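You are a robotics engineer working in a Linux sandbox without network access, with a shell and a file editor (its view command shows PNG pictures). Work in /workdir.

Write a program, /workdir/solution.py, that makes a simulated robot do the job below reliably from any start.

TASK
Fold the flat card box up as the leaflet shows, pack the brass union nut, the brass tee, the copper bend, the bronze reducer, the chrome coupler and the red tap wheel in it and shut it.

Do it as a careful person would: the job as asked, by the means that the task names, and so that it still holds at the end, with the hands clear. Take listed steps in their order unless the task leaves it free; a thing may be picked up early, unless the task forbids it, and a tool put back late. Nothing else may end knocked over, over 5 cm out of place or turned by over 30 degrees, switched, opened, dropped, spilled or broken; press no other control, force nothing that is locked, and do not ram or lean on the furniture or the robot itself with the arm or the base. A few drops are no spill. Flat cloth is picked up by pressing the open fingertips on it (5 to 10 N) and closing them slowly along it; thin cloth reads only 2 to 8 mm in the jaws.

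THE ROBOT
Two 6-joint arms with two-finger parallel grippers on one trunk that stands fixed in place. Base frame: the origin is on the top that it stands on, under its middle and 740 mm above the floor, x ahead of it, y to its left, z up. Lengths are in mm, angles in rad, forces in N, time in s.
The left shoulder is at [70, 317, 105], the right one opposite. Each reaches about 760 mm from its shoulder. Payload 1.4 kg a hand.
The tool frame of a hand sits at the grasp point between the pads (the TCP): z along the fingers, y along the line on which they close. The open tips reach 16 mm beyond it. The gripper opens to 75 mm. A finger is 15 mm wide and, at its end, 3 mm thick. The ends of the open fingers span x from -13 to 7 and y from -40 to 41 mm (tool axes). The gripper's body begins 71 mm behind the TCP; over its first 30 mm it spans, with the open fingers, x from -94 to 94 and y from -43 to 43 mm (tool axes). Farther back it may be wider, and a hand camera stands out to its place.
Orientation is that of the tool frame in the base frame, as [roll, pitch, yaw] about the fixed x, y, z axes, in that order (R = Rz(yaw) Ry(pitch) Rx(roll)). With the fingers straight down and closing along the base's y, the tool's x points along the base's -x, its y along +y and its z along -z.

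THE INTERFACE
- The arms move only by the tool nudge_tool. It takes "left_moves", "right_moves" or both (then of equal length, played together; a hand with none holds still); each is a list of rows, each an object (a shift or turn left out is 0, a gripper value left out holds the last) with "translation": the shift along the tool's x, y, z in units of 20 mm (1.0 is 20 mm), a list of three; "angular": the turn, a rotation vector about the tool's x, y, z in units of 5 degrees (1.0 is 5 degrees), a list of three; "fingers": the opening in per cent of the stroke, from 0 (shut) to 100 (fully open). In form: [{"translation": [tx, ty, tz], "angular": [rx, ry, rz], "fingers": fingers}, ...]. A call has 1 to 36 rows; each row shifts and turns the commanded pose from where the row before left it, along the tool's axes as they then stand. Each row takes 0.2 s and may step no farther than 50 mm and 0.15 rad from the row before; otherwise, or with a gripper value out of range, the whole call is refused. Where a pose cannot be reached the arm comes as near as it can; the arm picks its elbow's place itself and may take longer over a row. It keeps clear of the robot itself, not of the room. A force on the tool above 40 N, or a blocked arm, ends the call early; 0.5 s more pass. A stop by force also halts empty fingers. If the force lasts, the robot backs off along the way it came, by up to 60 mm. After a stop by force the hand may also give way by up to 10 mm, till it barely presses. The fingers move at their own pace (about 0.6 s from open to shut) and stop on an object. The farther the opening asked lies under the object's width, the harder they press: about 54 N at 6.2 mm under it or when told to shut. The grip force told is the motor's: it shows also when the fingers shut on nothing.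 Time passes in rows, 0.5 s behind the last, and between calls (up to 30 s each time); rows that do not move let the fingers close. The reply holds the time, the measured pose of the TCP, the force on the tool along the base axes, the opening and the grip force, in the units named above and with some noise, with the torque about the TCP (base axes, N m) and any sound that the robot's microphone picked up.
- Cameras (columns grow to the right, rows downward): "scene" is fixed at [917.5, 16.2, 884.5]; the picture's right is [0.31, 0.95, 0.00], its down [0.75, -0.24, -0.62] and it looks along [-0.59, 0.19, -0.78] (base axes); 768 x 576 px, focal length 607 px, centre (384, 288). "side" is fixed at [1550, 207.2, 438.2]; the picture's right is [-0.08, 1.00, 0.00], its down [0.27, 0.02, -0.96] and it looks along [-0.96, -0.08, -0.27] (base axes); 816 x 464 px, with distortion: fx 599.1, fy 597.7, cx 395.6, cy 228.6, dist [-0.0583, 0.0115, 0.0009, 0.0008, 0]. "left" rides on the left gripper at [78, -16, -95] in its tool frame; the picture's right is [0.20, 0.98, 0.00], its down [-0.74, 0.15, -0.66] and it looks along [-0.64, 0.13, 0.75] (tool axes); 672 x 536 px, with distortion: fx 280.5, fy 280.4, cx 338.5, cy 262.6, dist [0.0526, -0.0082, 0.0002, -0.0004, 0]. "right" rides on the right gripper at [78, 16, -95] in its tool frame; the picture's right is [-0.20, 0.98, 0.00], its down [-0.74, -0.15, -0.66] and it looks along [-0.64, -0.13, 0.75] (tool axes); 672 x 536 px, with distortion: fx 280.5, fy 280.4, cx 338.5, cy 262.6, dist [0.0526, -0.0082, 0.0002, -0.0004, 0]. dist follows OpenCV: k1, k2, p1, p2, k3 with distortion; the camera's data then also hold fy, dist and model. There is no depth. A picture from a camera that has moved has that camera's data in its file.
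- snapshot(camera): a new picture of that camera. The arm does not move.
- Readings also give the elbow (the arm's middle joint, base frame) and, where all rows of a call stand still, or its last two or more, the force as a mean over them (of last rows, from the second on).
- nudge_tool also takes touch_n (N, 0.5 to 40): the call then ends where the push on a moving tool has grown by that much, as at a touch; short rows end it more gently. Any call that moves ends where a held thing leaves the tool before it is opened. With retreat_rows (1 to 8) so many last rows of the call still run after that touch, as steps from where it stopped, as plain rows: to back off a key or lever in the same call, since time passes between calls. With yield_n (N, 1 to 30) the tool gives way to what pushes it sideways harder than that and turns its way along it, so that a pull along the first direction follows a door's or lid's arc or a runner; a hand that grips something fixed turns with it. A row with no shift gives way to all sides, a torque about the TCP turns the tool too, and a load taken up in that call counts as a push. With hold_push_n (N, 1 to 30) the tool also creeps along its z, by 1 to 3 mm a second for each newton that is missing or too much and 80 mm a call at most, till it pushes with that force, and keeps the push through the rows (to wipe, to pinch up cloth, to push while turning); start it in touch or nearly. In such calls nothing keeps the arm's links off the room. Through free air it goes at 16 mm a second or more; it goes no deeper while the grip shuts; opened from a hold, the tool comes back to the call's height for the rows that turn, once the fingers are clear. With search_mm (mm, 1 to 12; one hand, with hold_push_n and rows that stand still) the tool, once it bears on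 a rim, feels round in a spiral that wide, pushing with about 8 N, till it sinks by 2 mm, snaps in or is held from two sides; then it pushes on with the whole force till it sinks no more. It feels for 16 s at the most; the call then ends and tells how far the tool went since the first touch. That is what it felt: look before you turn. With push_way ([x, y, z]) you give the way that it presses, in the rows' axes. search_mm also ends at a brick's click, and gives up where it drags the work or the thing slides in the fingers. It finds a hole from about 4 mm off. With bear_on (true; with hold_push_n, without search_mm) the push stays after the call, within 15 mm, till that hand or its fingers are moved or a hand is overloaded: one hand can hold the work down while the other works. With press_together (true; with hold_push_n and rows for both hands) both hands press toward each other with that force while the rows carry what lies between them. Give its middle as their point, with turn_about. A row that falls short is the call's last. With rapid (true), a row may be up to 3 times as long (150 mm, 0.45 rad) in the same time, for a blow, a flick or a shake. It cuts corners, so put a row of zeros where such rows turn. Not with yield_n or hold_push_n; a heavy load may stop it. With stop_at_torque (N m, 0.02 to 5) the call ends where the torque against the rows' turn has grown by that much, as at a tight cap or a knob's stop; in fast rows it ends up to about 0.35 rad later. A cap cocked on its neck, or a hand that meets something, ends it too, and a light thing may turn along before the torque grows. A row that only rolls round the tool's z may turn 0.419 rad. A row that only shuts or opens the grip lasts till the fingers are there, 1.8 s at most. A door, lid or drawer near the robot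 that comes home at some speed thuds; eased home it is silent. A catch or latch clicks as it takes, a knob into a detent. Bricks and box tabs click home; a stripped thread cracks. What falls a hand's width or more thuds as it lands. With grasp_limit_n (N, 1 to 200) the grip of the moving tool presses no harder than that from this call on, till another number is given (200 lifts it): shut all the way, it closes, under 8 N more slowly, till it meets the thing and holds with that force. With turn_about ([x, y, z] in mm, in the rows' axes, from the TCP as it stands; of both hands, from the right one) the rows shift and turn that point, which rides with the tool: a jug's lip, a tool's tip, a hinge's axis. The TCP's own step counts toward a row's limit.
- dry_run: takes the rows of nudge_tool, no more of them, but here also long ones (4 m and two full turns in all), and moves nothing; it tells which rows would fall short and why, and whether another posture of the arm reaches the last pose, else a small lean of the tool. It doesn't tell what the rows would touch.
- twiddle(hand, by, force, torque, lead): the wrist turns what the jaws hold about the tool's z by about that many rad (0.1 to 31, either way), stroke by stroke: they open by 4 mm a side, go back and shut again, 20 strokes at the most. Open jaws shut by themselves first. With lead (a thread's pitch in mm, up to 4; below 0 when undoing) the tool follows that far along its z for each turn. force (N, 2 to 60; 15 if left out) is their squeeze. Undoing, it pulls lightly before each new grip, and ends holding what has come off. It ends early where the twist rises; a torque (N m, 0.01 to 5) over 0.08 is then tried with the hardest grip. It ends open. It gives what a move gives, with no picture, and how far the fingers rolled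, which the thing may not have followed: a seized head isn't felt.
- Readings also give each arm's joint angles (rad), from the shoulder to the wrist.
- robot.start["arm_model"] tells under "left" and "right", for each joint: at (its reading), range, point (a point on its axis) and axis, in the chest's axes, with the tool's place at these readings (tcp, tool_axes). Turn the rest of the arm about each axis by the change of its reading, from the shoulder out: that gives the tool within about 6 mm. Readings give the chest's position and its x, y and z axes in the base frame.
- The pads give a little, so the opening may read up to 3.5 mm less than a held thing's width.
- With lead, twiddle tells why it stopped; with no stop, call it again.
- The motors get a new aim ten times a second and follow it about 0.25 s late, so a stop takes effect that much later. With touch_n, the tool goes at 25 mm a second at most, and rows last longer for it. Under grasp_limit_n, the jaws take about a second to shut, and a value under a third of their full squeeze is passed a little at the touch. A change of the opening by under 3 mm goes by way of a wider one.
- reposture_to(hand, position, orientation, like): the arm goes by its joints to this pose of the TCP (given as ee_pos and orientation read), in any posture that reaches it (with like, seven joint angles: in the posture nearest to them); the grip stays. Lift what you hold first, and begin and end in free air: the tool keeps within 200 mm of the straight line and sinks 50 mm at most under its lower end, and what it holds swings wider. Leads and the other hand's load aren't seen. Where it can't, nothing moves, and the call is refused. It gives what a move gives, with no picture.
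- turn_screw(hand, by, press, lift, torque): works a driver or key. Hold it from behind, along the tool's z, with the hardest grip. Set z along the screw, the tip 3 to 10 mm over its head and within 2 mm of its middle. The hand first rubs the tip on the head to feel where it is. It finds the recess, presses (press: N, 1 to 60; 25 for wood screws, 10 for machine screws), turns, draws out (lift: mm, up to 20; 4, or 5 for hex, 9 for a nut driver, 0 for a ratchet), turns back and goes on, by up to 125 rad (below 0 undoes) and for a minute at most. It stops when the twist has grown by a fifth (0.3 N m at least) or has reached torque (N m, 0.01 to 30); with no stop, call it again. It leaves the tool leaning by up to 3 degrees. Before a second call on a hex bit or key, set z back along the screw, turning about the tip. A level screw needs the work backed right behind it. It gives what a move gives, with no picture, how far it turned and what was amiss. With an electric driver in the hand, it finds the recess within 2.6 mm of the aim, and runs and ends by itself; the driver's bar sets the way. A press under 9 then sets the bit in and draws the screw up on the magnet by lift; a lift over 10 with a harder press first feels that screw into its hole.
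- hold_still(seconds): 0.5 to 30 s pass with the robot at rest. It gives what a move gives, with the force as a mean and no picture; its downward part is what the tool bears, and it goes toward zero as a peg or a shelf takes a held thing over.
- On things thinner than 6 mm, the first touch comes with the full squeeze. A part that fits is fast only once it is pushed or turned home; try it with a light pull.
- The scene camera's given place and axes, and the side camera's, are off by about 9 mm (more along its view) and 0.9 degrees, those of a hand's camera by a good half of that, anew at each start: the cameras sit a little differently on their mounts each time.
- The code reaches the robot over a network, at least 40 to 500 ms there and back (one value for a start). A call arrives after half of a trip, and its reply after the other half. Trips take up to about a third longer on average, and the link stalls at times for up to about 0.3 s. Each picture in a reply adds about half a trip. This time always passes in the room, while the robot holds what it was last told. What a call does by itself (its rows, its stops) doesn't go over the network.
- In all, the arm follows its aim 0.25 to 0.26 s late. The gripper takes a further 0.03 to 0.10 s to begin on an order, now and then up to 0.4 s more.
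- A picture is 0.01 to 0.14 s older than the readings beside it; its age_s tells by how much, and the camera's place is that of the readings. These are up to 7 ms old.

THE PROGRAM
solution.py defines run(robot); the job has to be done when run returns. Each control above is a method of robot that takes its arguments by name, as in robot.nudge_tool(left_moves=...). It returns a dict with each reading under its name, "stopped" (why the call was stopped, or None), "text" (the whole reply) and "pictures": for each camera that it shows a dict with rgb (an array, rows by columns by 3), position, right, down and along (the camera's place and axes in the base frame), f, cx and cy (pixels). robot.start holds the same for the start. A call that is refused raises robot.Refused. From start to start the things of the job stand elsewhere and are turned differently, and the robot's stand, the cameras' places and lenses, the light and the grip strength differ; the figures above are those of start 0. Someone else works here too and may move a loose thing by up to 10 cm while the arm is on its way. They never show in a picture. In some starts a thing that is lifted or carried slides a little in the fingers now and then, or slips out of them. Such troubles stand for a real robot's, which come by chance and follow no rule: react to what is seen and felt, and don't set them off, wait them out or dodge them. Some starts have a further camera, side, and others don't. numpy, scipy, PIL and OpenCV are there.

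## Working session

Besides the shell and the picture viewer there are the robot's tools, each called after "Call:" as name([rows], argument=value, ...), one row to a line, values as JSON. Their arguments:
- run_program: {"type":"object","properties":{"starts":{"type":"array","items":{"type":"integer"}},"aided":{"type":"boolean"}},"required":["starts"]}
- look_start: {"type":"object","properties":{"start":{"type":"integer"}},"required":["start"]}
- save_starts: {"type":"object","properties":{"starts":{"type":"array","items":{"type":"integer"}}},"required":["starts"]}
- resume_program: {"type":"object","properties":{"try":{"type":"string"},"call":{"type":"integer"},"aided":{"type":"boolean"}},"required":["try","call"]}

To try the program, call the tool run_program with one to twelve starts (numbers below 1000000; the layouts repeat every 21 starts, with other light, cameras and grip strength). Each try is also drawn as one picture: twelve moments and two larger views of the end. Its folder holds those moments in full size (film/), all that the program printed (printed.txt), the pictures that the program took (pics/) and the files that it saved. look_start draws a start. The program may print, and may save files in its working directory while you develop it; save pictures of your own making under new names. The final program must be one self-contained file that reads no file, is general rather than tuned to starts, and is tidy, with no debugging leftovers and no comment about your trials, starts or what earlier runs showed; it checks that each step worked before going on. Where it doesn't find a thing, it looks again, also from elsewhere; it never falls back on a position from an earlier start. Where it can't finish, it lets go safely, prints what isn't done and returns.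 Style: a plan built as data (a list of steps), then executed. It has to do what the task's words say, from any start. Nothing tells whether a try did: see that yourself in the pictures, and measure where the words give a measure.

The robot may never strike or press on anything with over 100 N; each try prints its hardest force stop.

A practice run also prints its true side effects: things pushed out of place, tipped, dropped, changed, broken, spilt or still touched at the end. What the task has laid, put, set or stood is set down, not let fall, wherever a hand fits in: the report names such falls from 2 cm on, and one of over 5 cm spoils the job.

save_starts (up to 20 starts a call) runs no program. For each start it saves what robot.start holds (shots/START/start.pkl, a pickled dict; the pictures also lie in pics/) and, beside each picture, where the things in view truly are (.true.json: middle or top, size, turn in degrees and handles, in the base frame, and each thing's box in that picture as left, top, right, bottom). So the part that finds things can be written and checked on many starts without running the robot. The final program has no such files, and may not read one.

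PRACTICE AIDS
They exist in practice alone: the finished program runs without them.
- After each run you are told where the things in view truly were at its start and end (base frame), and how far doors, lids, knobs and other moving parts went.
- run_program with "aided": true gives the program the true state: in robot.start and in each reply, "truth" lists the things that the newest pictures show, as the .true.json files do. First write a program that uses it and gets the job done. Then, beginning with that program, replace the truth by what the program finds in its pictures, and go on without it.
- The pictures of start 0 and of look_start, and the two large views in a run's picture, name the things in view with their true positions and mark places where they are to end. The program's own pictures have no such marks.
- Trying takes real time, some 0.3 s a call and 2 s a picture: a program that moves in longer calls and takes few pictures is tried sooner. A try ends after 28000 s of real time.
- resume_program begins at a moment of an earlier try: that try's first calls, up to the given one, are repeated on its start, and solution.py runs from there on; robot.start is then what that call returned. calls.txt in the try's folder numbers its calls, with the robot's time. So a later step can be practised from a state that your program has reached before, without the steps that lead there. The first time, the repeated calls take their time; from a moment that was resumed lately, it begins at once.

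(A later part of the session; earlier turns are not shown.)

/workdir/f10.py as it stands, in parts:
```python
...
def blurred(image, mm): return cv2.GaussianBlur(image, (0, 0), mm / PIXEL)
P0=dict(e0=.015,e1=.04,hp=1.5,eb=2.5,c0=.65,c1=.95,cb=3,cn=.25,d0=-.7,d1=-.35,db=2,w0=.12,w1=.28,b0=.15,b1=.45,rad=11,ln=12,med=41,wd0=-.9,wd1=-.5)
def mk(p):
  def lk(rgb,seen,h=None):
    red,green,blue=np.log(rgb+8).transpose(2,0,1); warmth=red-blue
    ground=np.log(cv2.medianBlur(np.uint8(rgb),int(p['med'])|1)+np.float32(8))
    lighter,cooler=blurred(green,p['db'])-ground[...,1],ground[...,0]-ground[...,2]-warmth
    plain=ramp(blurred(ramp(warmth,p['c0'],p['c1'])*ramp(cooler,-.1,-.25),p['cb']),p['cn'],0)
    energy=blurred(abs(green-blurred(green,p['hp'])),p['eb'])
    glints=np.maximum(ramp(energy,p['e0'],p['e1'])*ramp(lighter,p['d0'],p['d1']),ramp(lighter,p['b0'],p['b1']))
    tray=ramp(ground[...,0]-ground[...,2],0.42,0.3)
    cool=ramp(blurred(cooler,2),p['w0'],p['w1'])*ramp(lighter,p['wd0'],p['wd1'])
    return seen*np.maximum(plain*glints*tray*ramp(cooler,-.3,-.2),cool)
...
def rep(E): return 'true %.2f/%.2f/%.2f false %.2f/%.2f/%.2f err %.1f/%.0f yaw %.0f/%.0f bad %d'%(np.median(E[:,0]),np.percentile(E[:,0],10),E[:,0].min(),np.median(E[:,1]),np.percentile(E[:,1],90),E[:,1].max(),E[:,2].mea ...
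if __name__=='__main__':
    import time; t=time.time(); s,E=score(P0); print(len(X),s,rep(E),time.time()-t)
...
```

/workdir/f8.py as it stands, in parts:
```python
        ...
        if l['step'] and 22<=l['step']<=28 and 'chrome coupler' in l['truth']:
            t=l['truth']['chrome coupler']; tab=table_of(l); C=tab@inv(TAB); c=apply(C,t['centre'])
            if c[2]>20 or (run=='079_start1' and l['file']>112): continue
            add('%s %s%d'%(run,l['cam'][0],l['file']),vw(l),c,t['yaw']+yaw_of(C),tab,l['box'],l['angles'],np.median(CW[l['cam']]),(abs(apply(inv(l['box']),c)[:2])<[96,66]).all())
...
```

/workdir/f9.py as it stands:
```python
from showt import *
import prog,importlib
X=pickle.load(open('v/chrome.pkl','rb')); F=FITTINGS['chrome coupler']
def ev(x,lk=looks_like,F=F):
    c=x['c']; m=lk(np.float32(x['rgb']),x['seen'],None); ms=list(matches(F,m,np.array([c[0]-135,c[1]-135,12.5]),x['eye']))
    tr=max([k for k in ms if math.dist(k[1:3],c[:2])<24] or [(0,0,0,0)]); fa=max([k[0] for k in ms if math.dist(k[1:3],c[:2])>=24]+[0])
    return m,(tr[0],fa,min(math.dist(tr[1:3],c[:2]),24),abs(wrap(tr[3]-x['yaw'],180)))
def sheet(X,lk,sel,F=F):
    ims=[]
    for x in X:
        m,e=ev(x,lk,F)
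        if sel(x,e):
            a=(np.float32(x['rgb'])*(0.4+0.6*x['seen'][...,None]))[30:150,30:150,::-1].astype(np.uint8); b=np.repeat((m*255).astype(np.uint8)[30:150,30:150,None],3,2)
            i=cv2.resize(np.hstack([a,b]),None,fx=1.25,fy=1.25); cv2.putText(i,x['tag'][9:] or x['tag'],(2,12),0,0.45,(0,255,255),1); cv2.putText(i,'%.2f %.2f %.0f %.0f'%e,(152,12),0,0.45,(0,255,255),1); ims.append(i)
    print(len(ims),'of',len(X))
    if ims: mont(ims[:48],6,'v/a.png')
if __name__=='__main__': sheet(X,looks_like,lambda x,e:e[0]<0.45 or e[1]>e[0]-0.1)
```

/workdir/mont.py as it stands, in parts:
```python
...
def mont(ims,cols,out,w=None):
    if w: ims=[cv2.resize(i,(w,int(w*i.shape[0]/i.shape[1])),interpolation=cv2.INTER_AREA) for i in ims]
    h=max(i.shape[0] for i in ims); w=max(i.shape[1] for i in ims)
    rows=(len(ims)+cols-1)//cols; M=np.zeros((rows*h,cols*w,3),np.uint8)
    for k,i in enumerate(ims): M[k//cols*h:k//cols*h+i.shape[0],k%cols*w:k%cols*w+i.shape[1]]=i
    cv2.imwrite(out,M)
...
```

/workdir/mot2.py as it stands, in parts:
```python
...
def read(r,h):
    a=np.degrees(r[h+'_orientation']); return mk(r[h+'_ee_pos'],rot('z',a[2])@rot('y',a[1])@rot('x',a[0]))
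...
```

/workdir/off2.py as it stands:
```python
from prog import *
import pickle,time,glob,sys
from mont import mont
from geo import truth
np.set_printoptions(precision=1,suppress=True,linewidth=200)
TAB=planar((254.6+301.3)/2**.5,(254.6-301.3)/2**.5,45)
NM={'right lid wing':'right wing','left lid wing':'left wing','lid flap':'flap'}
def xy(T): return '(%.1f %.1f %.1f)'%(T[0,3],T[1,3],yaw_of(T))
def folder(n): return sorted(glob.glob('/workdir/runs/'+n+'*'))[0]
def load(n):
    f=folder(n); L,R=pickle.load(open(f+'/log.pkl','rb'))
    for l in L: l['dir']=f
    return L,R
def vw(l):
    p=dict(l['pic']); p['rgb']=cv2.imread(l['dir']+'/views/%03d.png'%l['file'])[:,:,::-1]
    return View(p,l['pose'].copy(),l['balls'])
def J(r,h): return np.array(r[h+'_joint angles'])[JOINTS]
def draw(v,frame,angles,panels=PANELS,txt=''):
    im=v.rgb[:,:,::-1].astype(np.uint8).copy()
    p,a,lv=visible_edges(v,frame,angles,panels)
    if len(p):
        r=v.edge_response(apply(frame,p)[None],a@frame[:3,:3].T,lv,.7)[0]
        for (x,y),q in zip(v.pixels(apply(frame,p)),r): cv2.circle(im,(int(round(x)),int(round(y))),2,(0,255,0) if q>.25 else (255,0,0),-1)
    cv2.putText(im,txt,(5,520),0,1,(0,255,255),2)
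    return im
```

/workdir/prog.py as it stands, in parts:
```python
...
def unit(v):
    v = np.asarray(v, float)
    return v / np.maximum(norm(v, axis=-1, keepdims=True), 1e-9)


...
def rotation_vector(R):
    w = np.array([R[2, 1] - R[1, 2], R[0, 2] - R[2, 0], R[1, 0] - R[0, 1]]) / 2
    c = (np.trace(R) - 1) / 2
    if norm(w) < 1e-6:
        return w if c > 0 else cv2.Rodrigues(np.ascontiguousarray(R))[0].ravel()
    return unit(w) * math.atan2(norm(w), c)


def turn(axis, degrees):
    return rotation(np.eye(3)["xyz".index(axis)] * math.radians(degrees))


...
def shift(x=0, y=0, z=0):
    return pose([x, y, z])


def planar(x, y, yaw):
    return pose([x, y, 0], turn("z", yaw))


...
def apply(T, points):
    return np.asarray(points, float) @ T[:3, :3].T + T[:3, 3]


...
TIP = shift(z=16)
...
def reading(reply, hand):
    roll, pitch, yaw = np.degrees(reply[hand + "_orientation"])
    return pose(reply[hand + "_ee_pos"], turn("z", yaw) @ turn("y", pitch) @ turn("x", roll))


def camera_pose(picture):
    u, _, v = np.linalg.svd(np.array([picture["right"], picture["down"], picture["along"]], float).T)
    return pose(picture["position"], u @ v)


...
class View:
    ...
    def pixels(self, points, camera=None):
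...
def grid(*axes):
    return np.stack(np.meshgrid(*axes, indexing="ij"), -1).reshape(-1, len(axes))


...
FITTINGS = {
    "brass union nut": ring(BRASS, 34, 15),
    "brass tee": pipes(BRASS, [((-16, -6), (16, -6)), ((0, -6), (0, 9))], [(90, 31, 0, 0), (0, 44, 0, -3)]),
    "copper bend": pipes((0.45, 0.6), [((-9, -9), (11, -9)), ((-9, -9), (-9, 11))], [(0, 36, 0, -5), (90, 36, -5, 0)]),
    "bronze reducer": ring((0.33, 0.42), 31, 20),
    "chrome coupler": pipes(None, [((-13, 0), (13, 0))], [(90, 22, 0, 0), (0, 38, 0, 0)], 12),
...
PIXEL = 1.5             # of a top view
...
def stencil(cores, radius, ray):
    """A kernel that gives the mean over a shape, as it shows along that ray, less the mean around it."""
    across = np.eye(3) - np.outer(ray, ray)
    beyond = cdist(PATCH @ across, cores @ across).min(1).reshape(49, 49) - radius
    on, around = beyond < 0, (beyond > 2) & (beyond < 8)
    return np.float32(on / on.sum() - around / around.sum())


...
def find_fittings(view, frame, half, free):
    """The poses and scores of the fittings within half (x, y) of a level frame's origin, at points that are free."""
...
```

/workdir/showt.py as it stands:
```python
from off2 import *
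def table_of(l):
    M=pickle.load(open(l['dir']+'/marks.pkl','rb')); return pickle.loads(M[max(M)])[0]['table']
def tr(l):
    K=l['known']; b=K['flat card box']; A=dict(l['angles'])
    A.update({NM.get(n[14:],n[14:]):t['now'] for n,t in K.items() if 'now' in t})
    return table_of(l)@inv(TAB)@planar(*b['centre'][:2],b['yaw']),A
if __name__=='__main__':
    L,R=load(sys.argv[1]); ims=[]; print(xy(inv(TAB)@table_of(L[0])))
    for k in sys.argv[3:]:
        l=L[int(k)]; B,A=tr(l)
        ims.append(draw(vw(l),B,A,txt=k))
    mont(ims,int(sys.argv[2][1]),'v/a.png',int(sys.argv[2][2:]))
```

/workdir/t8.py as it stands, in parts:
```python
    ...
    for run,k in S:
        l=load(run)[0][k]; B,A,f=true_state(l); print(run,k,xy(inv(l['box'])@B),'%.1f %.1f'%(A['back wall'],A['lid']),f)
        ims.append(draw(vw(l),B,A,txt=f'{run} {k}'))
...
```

View /workdir/v/a.png

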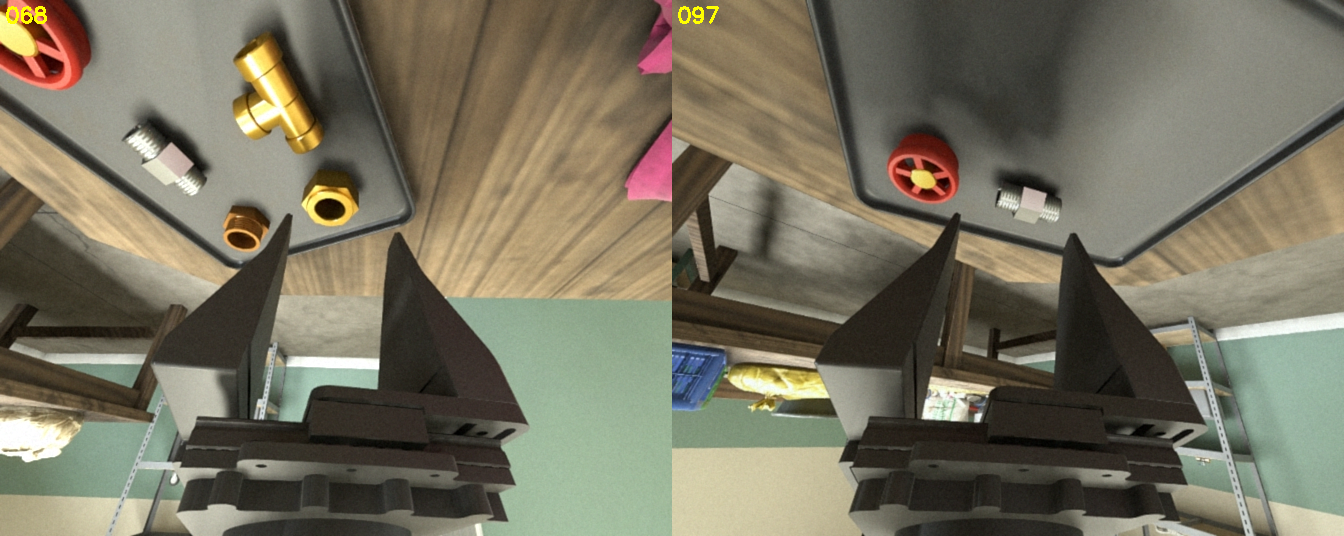

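```bash
cd /workdir; python3 - <<'E'
from showt import *
L,R=load('079_start1'); ims=[]
for k in (68,69,70,93,97,99):
    l=L[k]; v=vw(l); b=l['known']['flat card box']; C=l['box']@inv(planar(*b['centre'][:2],b['yaw']))
    im=v.rgb[:300,:,::-1].astype(np.uint8).copy()
    for n,t in l['truth'].items():
        if n in FITTINGS:
            p=np.clip(v.pixels(apply(C,[t['centre']]))[0],-999,999); cv2.circle(im,(int(p[0]),int(p[1])),5,(0,255,0),-1)
    cv2.putText(im,str(k),(5,22),0,0.7,(0,255,255),2); ims.append(im)
    a=pickle.loads(pickle.load(open(l['dir']+'/marks.pkl','rb'))[22])[0]['arms']['left']
    creep=inv(reading(l['r'],'left')@TIP@a.mount)@camera_pose(l['pic']); print(k,'creep',creep[:3,3],np.degrees(rotation_vector(creep[:3,:3])))
mont(ims,3,'v/a.png',600)
E
```

```text
68 creep [-0.2  2.7 -2.7] [-0.5 -0.2 -0.1]
69 creep [ 0.1 -0.2 -0.8] [-0.1 -0.1 -0.1]
70 creep [ 0.3  0.6 -1.4] [-0.1 -0.2 -0. ]
93 creep [ 0.1 -4.8 -2. ] [ 1.  -0.1 -0.6]
97 creep [ 1.6  0.8 -1.2] [-0.2  0.1 -0. ]
99 creep [ 0.7 -0.4 -0.9] [ 0.3  0.1 -0. ]
```

View /workdir/v/a.png

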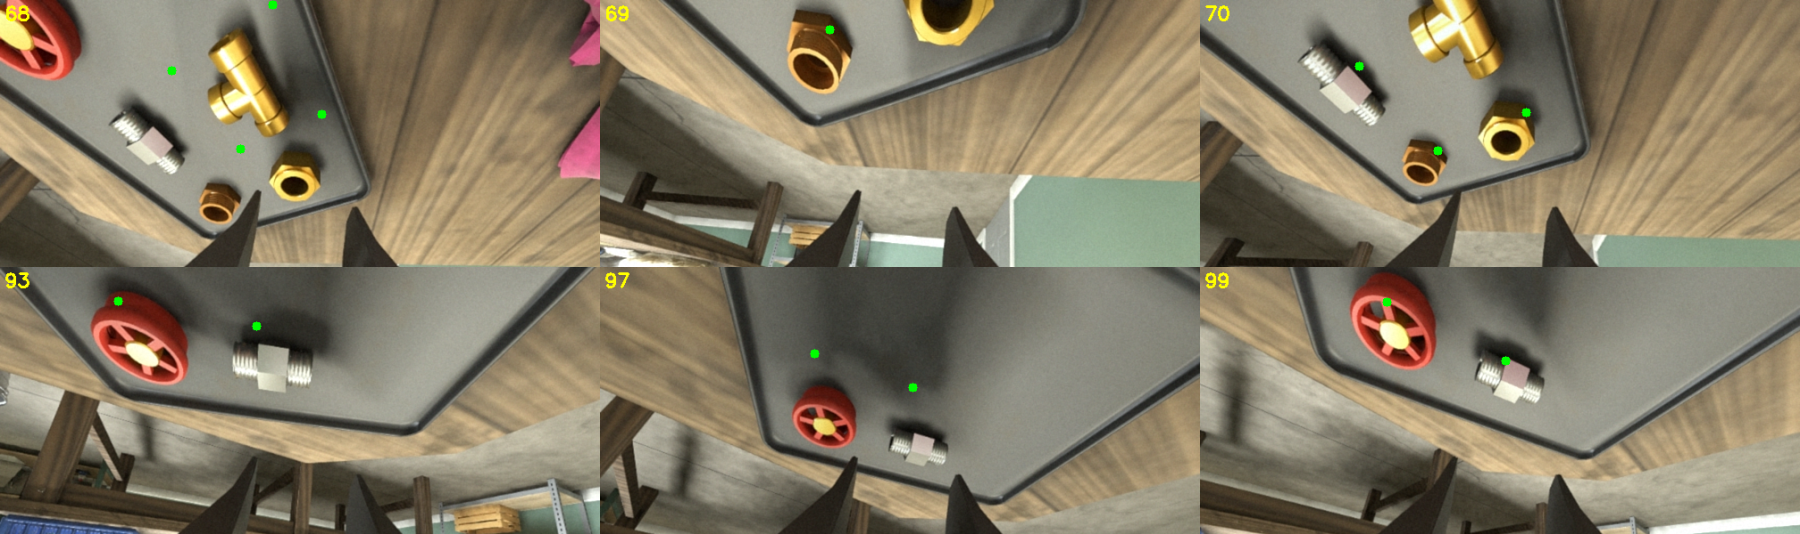

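```bash
cd /workdir; cat > f11.py <<'E'
from showt import *
import glob
for d in sorted(glob.glob('runs/%s*'%sys.argv[1])):
    run=d[5:]; L,R=load(run); rows=[]
    for l in L:
        if l['step'] and 22<=l['step']<=27 and l['cam']=='left' and l['file']<112:
            v=vw(l); T={n:t for n,t in l['truth'].items() if n in FITTINGS and n!='chrome coupler' and t['centre'][2]<20 and abs(apply(inv(l['box']),t['centre'])[0])>130}
            if not T: continue
            c=np.mean([t['centre'] for t in T.values()],0)
            if norm(c[:2]-l['r']['left_ee_pos'][:2])>130: continue
            f=find_fittings(v,shift(*c[:2]),(135,135),lambda p:np.ones(len(p),bool))
            e=[f[n][0][:2,3]-t['centre'][:2] for n,t in T.items() if n in f and f[n][1]>0.45]
            if e:
                rr=[r for r in R if r['call']<=l['call'] and r['h']=='left']; rows.append((l['file'],np.median(e,0),len(e),norm(rr[-1]['at'][:3,3]-rr[-2]['at'][:3,3]),l['pic']['age_s'],norm(np.array(l['r']['left_ee_pos'])-0)*0+norm(rr[-1]['err']),rr[-1]['q'][2],norm(camera_pose(l['pic'])[:3,3]-(reading(l['r'],'left')@TIP@pickle.loads(pickle.load(open(l['dir']+'/marks.pkl','rb'))[22])[0]['arms']['left'].mount)[:3,3])))
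    print(run)
    for r in rows: print('   %d e%s n%d swing %.0f age %.2f jerr %.1f elbow %.2f creep %.1f'%r)
E
python3 f11.py 079
```

```text
079_start1
   68 e[44.2 27.9] n3 swing 436 age 0.04 jerr 1.3 elbow 0.56 creep 3.8
   69 e[-6.8 12.9] n1 swing 68 age 0.03 jerr 1.9 elbow 0.55 creep 0.8
   70 e[-6.3 11.4] n3 swing 59 age 0.04 jerr 2.9 elbow 0.59 creep 1.5
   75 e[-12.5   8.8] n3 swing 479 age 0.04 jerr 2.8 elbow 0.71 creep 1.3
   76 e[-10.5  12.2] n3 swing 10 age 0.01 jerr 2.5 elbow 0.64 creep 1.2
   81 e[-15.2   7.2] n3 swing 401 age 0.04 jerr 0.5 elbow 1.14 creep 2.0
   86 e[13.5 22.5] n1 swing 552 age 0.04 jerr 2.1 elbow 0.59 creep 3.0
   87 e[-4.5 16.5] n1 swing 27 age 0.04 jerr 3.4 elbow 0.57 creep 5.7
   88 e[-9.  10.5] n1 swing 34 age 0.04 jerr 5.1 elbow 0.59 creep 2.7
   93 e[10.5 -6. ] n1 swing 516 age 0.04 jerr 3.2 elbow 0.58 creep 5.2
   99 e[-4.5  7.5] n1 swing 50 age 0.04 jerr 2.6 elbow 0.58 creep 1.2
   105 e[-3.  6.] n1 swing 5 age 0.02 jerr 2.8 elbow 0.57 creep 0.4
   109 e[-3.   4.5] n1 swing 473 age 0.02 jerr 6.2 elbow 0.60 creep 3.0
   111 e[4.5 3. ] n1 swing 15 age 0.04 jerr 3.6 elbow 0.55 creep 3.5
079_start13
   70 e[6.1 4.5] n5 swing 166 age 0.09 jerr 0.5 elbow 1.74 creep 0.8
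   71 e[5.5 6. ] n4 swing 116 age 0.09 jerr 0.4 elbow 1.48 creep 0.4
   75 e[7.2 3.8] n3 swing 206 age 0.12 jerr 0.4 elbow 1.43 creep 0.7
   76 e[6.7 6.2] n3 swing 67 age 0.12 jerr 0.4 elbow 1.46 creep 0.1
   80 e[7.9 3.7] n2 swing 213 age 0.11 jerr 0.5 elbow 0.99 creep 0.8
   81 e[6.  5.2] n2 swing 61 age 0.11 jerr 0.6 elbow 1.45 creep 0.4
   85 e[5.2 3.8] n2 swing 288 age 0.11 jerr 0.8 elbow 1.57 creep 0.5
   86 e[4.5 6. ] n1 swing 162 age 0.12 jerr 0.7 elbow 1.46 creep 0.4
   90 e[7.5 3. ] n1 swing 278 age 0.11 jerr 0.9 elbow 1.12 creep 0.8
   91 e[7.5 4.5] n1 swing 10 age 0.11 jerr 0.4 elbow 1.21 creep 0.5
   92 e[6.  7.5] n1 swing 130 age 0.10 jerr 1.1 elbow 1.46 creep 0.6
   96 e[6.  7.5] n1 swing 278 age 0.10 jerr 0.5 elbow 0.78 creep 1.5
079_start17
   66 e[-5.8 12.7] n3 swing 301 age 0.04 jerr 0.9 elbow 1.15 creep 0.4
   71 e[-4.  13.5] n2 swing 318 age 0.02 jerr 0.7 elbow 1.52 creep 0.8
   76 e[-5.2 12. ] n2 swing 298 age 0.02 jerr 0.9 elbow 1.80 creep 0.5
   77 e[-1.5 12.8] n2 swing 195 age 0.02 jerr 0.6 elbow 1.49 creep 1.1
   81 e[-5. 14.] n1 swing 291 age 0.04 jerr 0.6 elbow 1.08 creep 1.1
   82 e[-3.  9.] n1 swing 135 age 0.02 jerr 1.0 elbow 1.49 creep 1.9
   91 e[-4.5 10.5] n1 swing 224 age 0.05 jerr 1.0 elbow 1.76 creep 0.4
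079_start2
   67 e[-12.4   1.3] n4 swing 225 age 0.04 jerr 1.5 elbow 1.64 creep 0.4
   72 e[-10.2   1.8] n4 swing 287 age 0.05 jerr 2.4 elbow 1.35 creep 0.8
   77 e[-10.2   1.3] n2 swing 299 age 0.04 jerr 0.5 elbow 0.86 creep 0.4
   82 e[-10.5   1.5] n2 swing 369 age 0.02 jerr 1.7 elbow 1.45 creep 0.5
   87 e[-10.5   3. ] n1 swing 370 age 0.03 jerr 1.2 elbow 1.04 creep 0.8
   88 e[-12.    1.5] n1 swing 9 age 0.03 jerr 0.5 elbow 1.02 creep 0.5
   93 e[-9.  0.] n1 swing 365 age 0.03 jerr 3.0 elbow 0.58 creep 0.7
079_start5
   67 e[-12.1   7.2] n4 swing 245 age 0.02 jerr 0.7 elbow 1.57 creep 0.3
   72 e[-10.2   6.2] n4 swing 336 age 0.04 jerr 0.5 elbow 1.24 creep 0.3
   77 e[-3.8 10.2] n2 swing 371 age 0.05 jerr 1.7 elbow 0.58 creep 0.7
   82 e[-11.5   9. ] n1 swing 388 age 0.04 jerr 0.6 elbow 1.49 creep 0.8
   87 e[-10.5   6. ] n1 swing 401 age 0.03 jerr 1.3 elbow 1.10 creep 0.6
   88 e[-12.    7.5] n1 swing 12 age 0.04 jerr 0.7 elbow 1.10 creep 0.5
   93 e[-7.5 10.5] n1 swing 428 age 0.04 jerr 2.1 elbow 0.59 creep 0.6
079_start8
   72 e[-15.1   1.9] n2 swing 316 age 0.08 jerr 1.3 elbow 0.94 creep 0.9
   77 e[-12.    0.2] n2 swing 336 age 0.07 jerr 2.0 elbow 1.35 creep 1.2
   82 e[-12.2  -0.5] n2 swing 344 age 0.07 jerr 1.2 elbow 1.66 creep 0.5
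   87 e[-11.5   2.5] n1 swing 275 age 0.08 jerr 1.2 elbow 1.15 creep 1.1
   92 e[-13.5   6. ] n1 swing 260 age 0.07 jerr 1.0 elbow 1.42 creep 0.4
   94 e[-12.   0.] n1 swing 15 age 0.08 jerr 1.3 elbow 1.50 creep 0.1
   99 e[-13.5   3. ] n1 swing 271 age 0.10 jerr 1.2 elbow 1.78 creep 0.2
```

```bash
cd /workdir; python3 - <<'E'
from showt import *
for run in ('079_start13','079_start8','079_start2'):
    L,R=load(run); o={}
    for r in R: o[r['h'][0],r['step']]=min(o.get((r['h'][0],r['step']),9),r['q'][2])
    print(run,{k:round(v,2) for k,v in o.items() if v<1.0})
E
cat > /tmp/e.py <<'E'
s=open('/workdir/f8.py').read()
s=s.replace("tab=table_of(l); C=tab@inv(TAB); c=apply(C,t['centre'])","tab=table_of(l); b=l['known']['flat card box']; inb=math.dist(t['centre'][:2],b['centre'][:2])<100; C=shift(*OFF.get(run,(0,0))) if not inb else l['box']@inv(planar(*b['centre'][:2],b['yaw'])); c=apply(C,t['centre'])\n            if l['cam']=='left' and l['r']['left_joint angles'][3]<.7 and l['file'] not in (99,105,109,70): continue")
s=s.replace("X=[]\n","X=[]; OFF={'079_start1':(-6,8),'079_start13':(6.5,5),'079_start17':(-4,12),'079_start2':(-10.5,1.5),'079_start5':(-11,7),'079_start8':(-12.5,2)}\n",1).replace("; print(run,","; (run,")
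open('/workdir/f8.py','w').write(s)
s=open('/workdir/f10.py').read()
s=s.replace("energy=blurred(abs(green-blurred(green,p['hp'])),p['eb'])","energy=np.sqrt(abs(cv2.cornerMinEigenVal(green,int(p['blk'])|1)))").replace("e0=.015,e1=.04,hp=1.5,eb=2.5","e0=.03,e1=.08,blk=7")
open('/workdir/f10.py','w').write(s)
E
python3 /tmp/e.py; python3 f8.py 079 | tail -1; python3 f10.py
```

```text
079_start13 {('l', 1): np.float64(1.0), ('l', 4): np.float64(0.57), ('l', 5): np.float64(0.93), ('l', 6): np.float64(0.57), ('l', 7): np.float64(0.94), ('r', 13): np.float64(0.97), ('l', 24): np.float64(0.99), ('l', 27): np.float64(0.78)}
079_start8 {('l', 4): np.float64(0.56), ('l', 5): np.float64(0.87), ('l', 6): np.float64(0.57), ('l', 7): np.float64(0.9), ('r', 13): np.float64(0.91), ('l', 22): np.float64(0.94)}
079_start2 {('l', 1): np.float64(0.87), ('l', 4): np.float64(0.55), ('l', 5): np.float64(0.87), ('l', 6): np.float64(0.55), ('l', 7): np.float64(0.9), ('r', 13): np.float64(0.92), ('l', 24): np.float64(0.86), ('l', 27): np.float64(0.58)}
127
94 0.1697155218797577 true 0.76/0.54/0.50 false 0.40/0.51/0.62 err 6.4/11 yaw 8/20 bad 1 13.958999156951904
6 of 94
```

View /workdir/v/a.png

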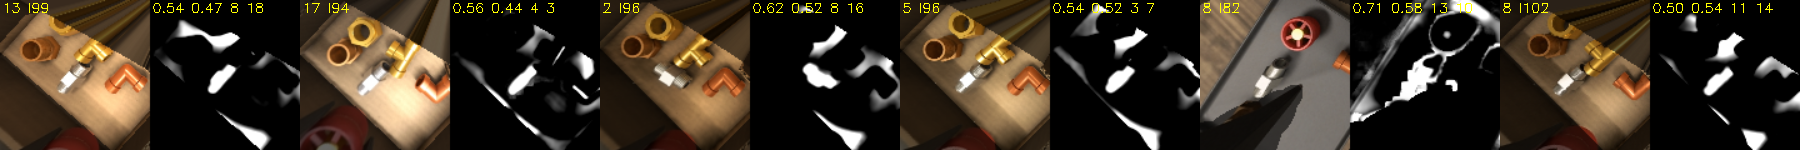

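```bash
cd /workdir; cat > f12.py <<'E'
from f9 import *
X=[x for x in X if (x['eye'][2]-12)/norm(x['eye']-x['c'])>0.62 and (x['seen'][78:102,78:102].mean()>0.97)]
def ramp(value, low, high): return np.float32(np.clip((value - low) / (high - low), 0, 1))
def blurred(image, mm): return cv2.GaussianBlur(image, (0, 0), mm / PIXEL)
P0=dict(e0=.03,de=.05,c0=.65,cb=3,cn=.25,d0=-.7,dd=.35,w0=.12,dw=.16,b0=.15,dbb=.3,wd0=-.9,cap=.6,t0=.42,k0=-.3,sm=2)
for x in X:
    x['rgb']=np.float32(x['rgb']); x['log']=np.log(x['rgb']+8).transpose(2,0,1).copy(); x['g']=np.log(cv2.medianBlur(np.uint8(x['rgb']),41)+np.float32(8)); x['en']=np.sqrt(abs(cv2.cornerMinEigenVal(x['log'][1],7)))
    x['K']=[stencil(np.linspace([-12,0,0],[12,0,0],6)@turn('z',-y),11,unit(x['c']-x['eye'])) for y in np.arange(0,180,22.5)+x['yaw']]
def lk2(x,p):
    red,green,blue=x['log']; warmth=red-blue; ground=x['g']; gw=np.minimum(ground[...,0]-ground[...,2],p['cap'])
    lighter,cooler=blurred(green,2)-ground[...,1],gw-warmth
    plain=ramp(blurred(ramp(warmth,p['c0'],p['c0']+.3),p['cb']),p['cn'],0)
    glints=np.maximum(ramp(x['en'],p['e0'],p['e0']+p['de'])*ramp(lighter,p['d0'],p['d0']+p['dd']),ramp(lighter,p['b0'],p['b0']+p['dbb']))
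    tray=ramp(gw,p['t0'],p['t0']-.12)
    cool=ramp(blurred(cooler,p['sm']),p['w0'],p['w0']+p['dw'])*ramp(lighter,p['wd0'],p['wd0']+.4)
    return x['seen']*np.maximum(plain*glints*tray*ramp(cooler,p['k0'],p['k0']+.1),cool*(1-tray))
D=norm(grid(*[np.arange(-135,135,PIXEL)]*2),axis=1).reshape(180,180)
def score(p):
    E=[]
    for x in X:
        m=np.float32(lk2(x,p)); S=np.array([cv2.filter2D(m,-1,K,borderType=0) for K in x['K']]); M=S.max(0); T=S*(D<22); k,i,j=np.unravel_index(T.argmax(),T.shape)
        E.append((T.max(),M[D>=26].max(),D[i,j],min(k,8-k)*22.5))
    E=np.array(E); return (np.minimum(E[:,0],.62)-1.3*np.maximum(E[:,1],.25)-.002*np.minimum(E[:,3],45)-.008*E[:,2]-np.maximum(.5-E[:,0],0)-np.maximum(E[:,1]-.4,0)).mean(),E
from f10 import rep
def sc(p): return score(p)[0]
if __name__=='__main__':
    from multiprocessing import Pool
    import time; cv2.setNumThreads(1); rs=np.random.default_rng(0); p=dict(P0); best=sc(p); t=time.time(); pool=Pool(2)
    while time.time()-t<400:
        C=[{k:v*np.exp(rs.normal()*.22*(rs.random()<.3)) for k,v in p.items()} for _ in range(4)]; S=pool.map(sc,C)
        if max(S)>best: best=max(S); p=C[int(np.argmax(S))]
    print(sc(P0),rep(score(P0)[1])); print(best,rep(score(p)[1]),{k:round(float(v),3) for k,v in p.items()})
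E
python3 f12.py
```

```text
0.029251472132313633 true 0.76/0.51/0.45 false 0.38/0.47/0.53 err 6.4/12 yaw 7/22 bad 0
0.21448624593834617 true 0.69/0.59/0.45 false 0.25/0.31/0.41 err 4.9/10 yaw 1/0 bad 0 {'e0': 0.04, 'de': 0.183, 'c0': 0.389, 'cb': 14.416, 'cn': 0.167, 'd0': -3.304, 'dd': 0.219, 'w0': 0.1, 'dw': 0.105, 'b0': 0.08, 'dbb': 0.364, 'wd0': -0.576, 'cap': 0.675, 't0': 0.41, 'k0': -0.567, 'sm': 6.533}
```

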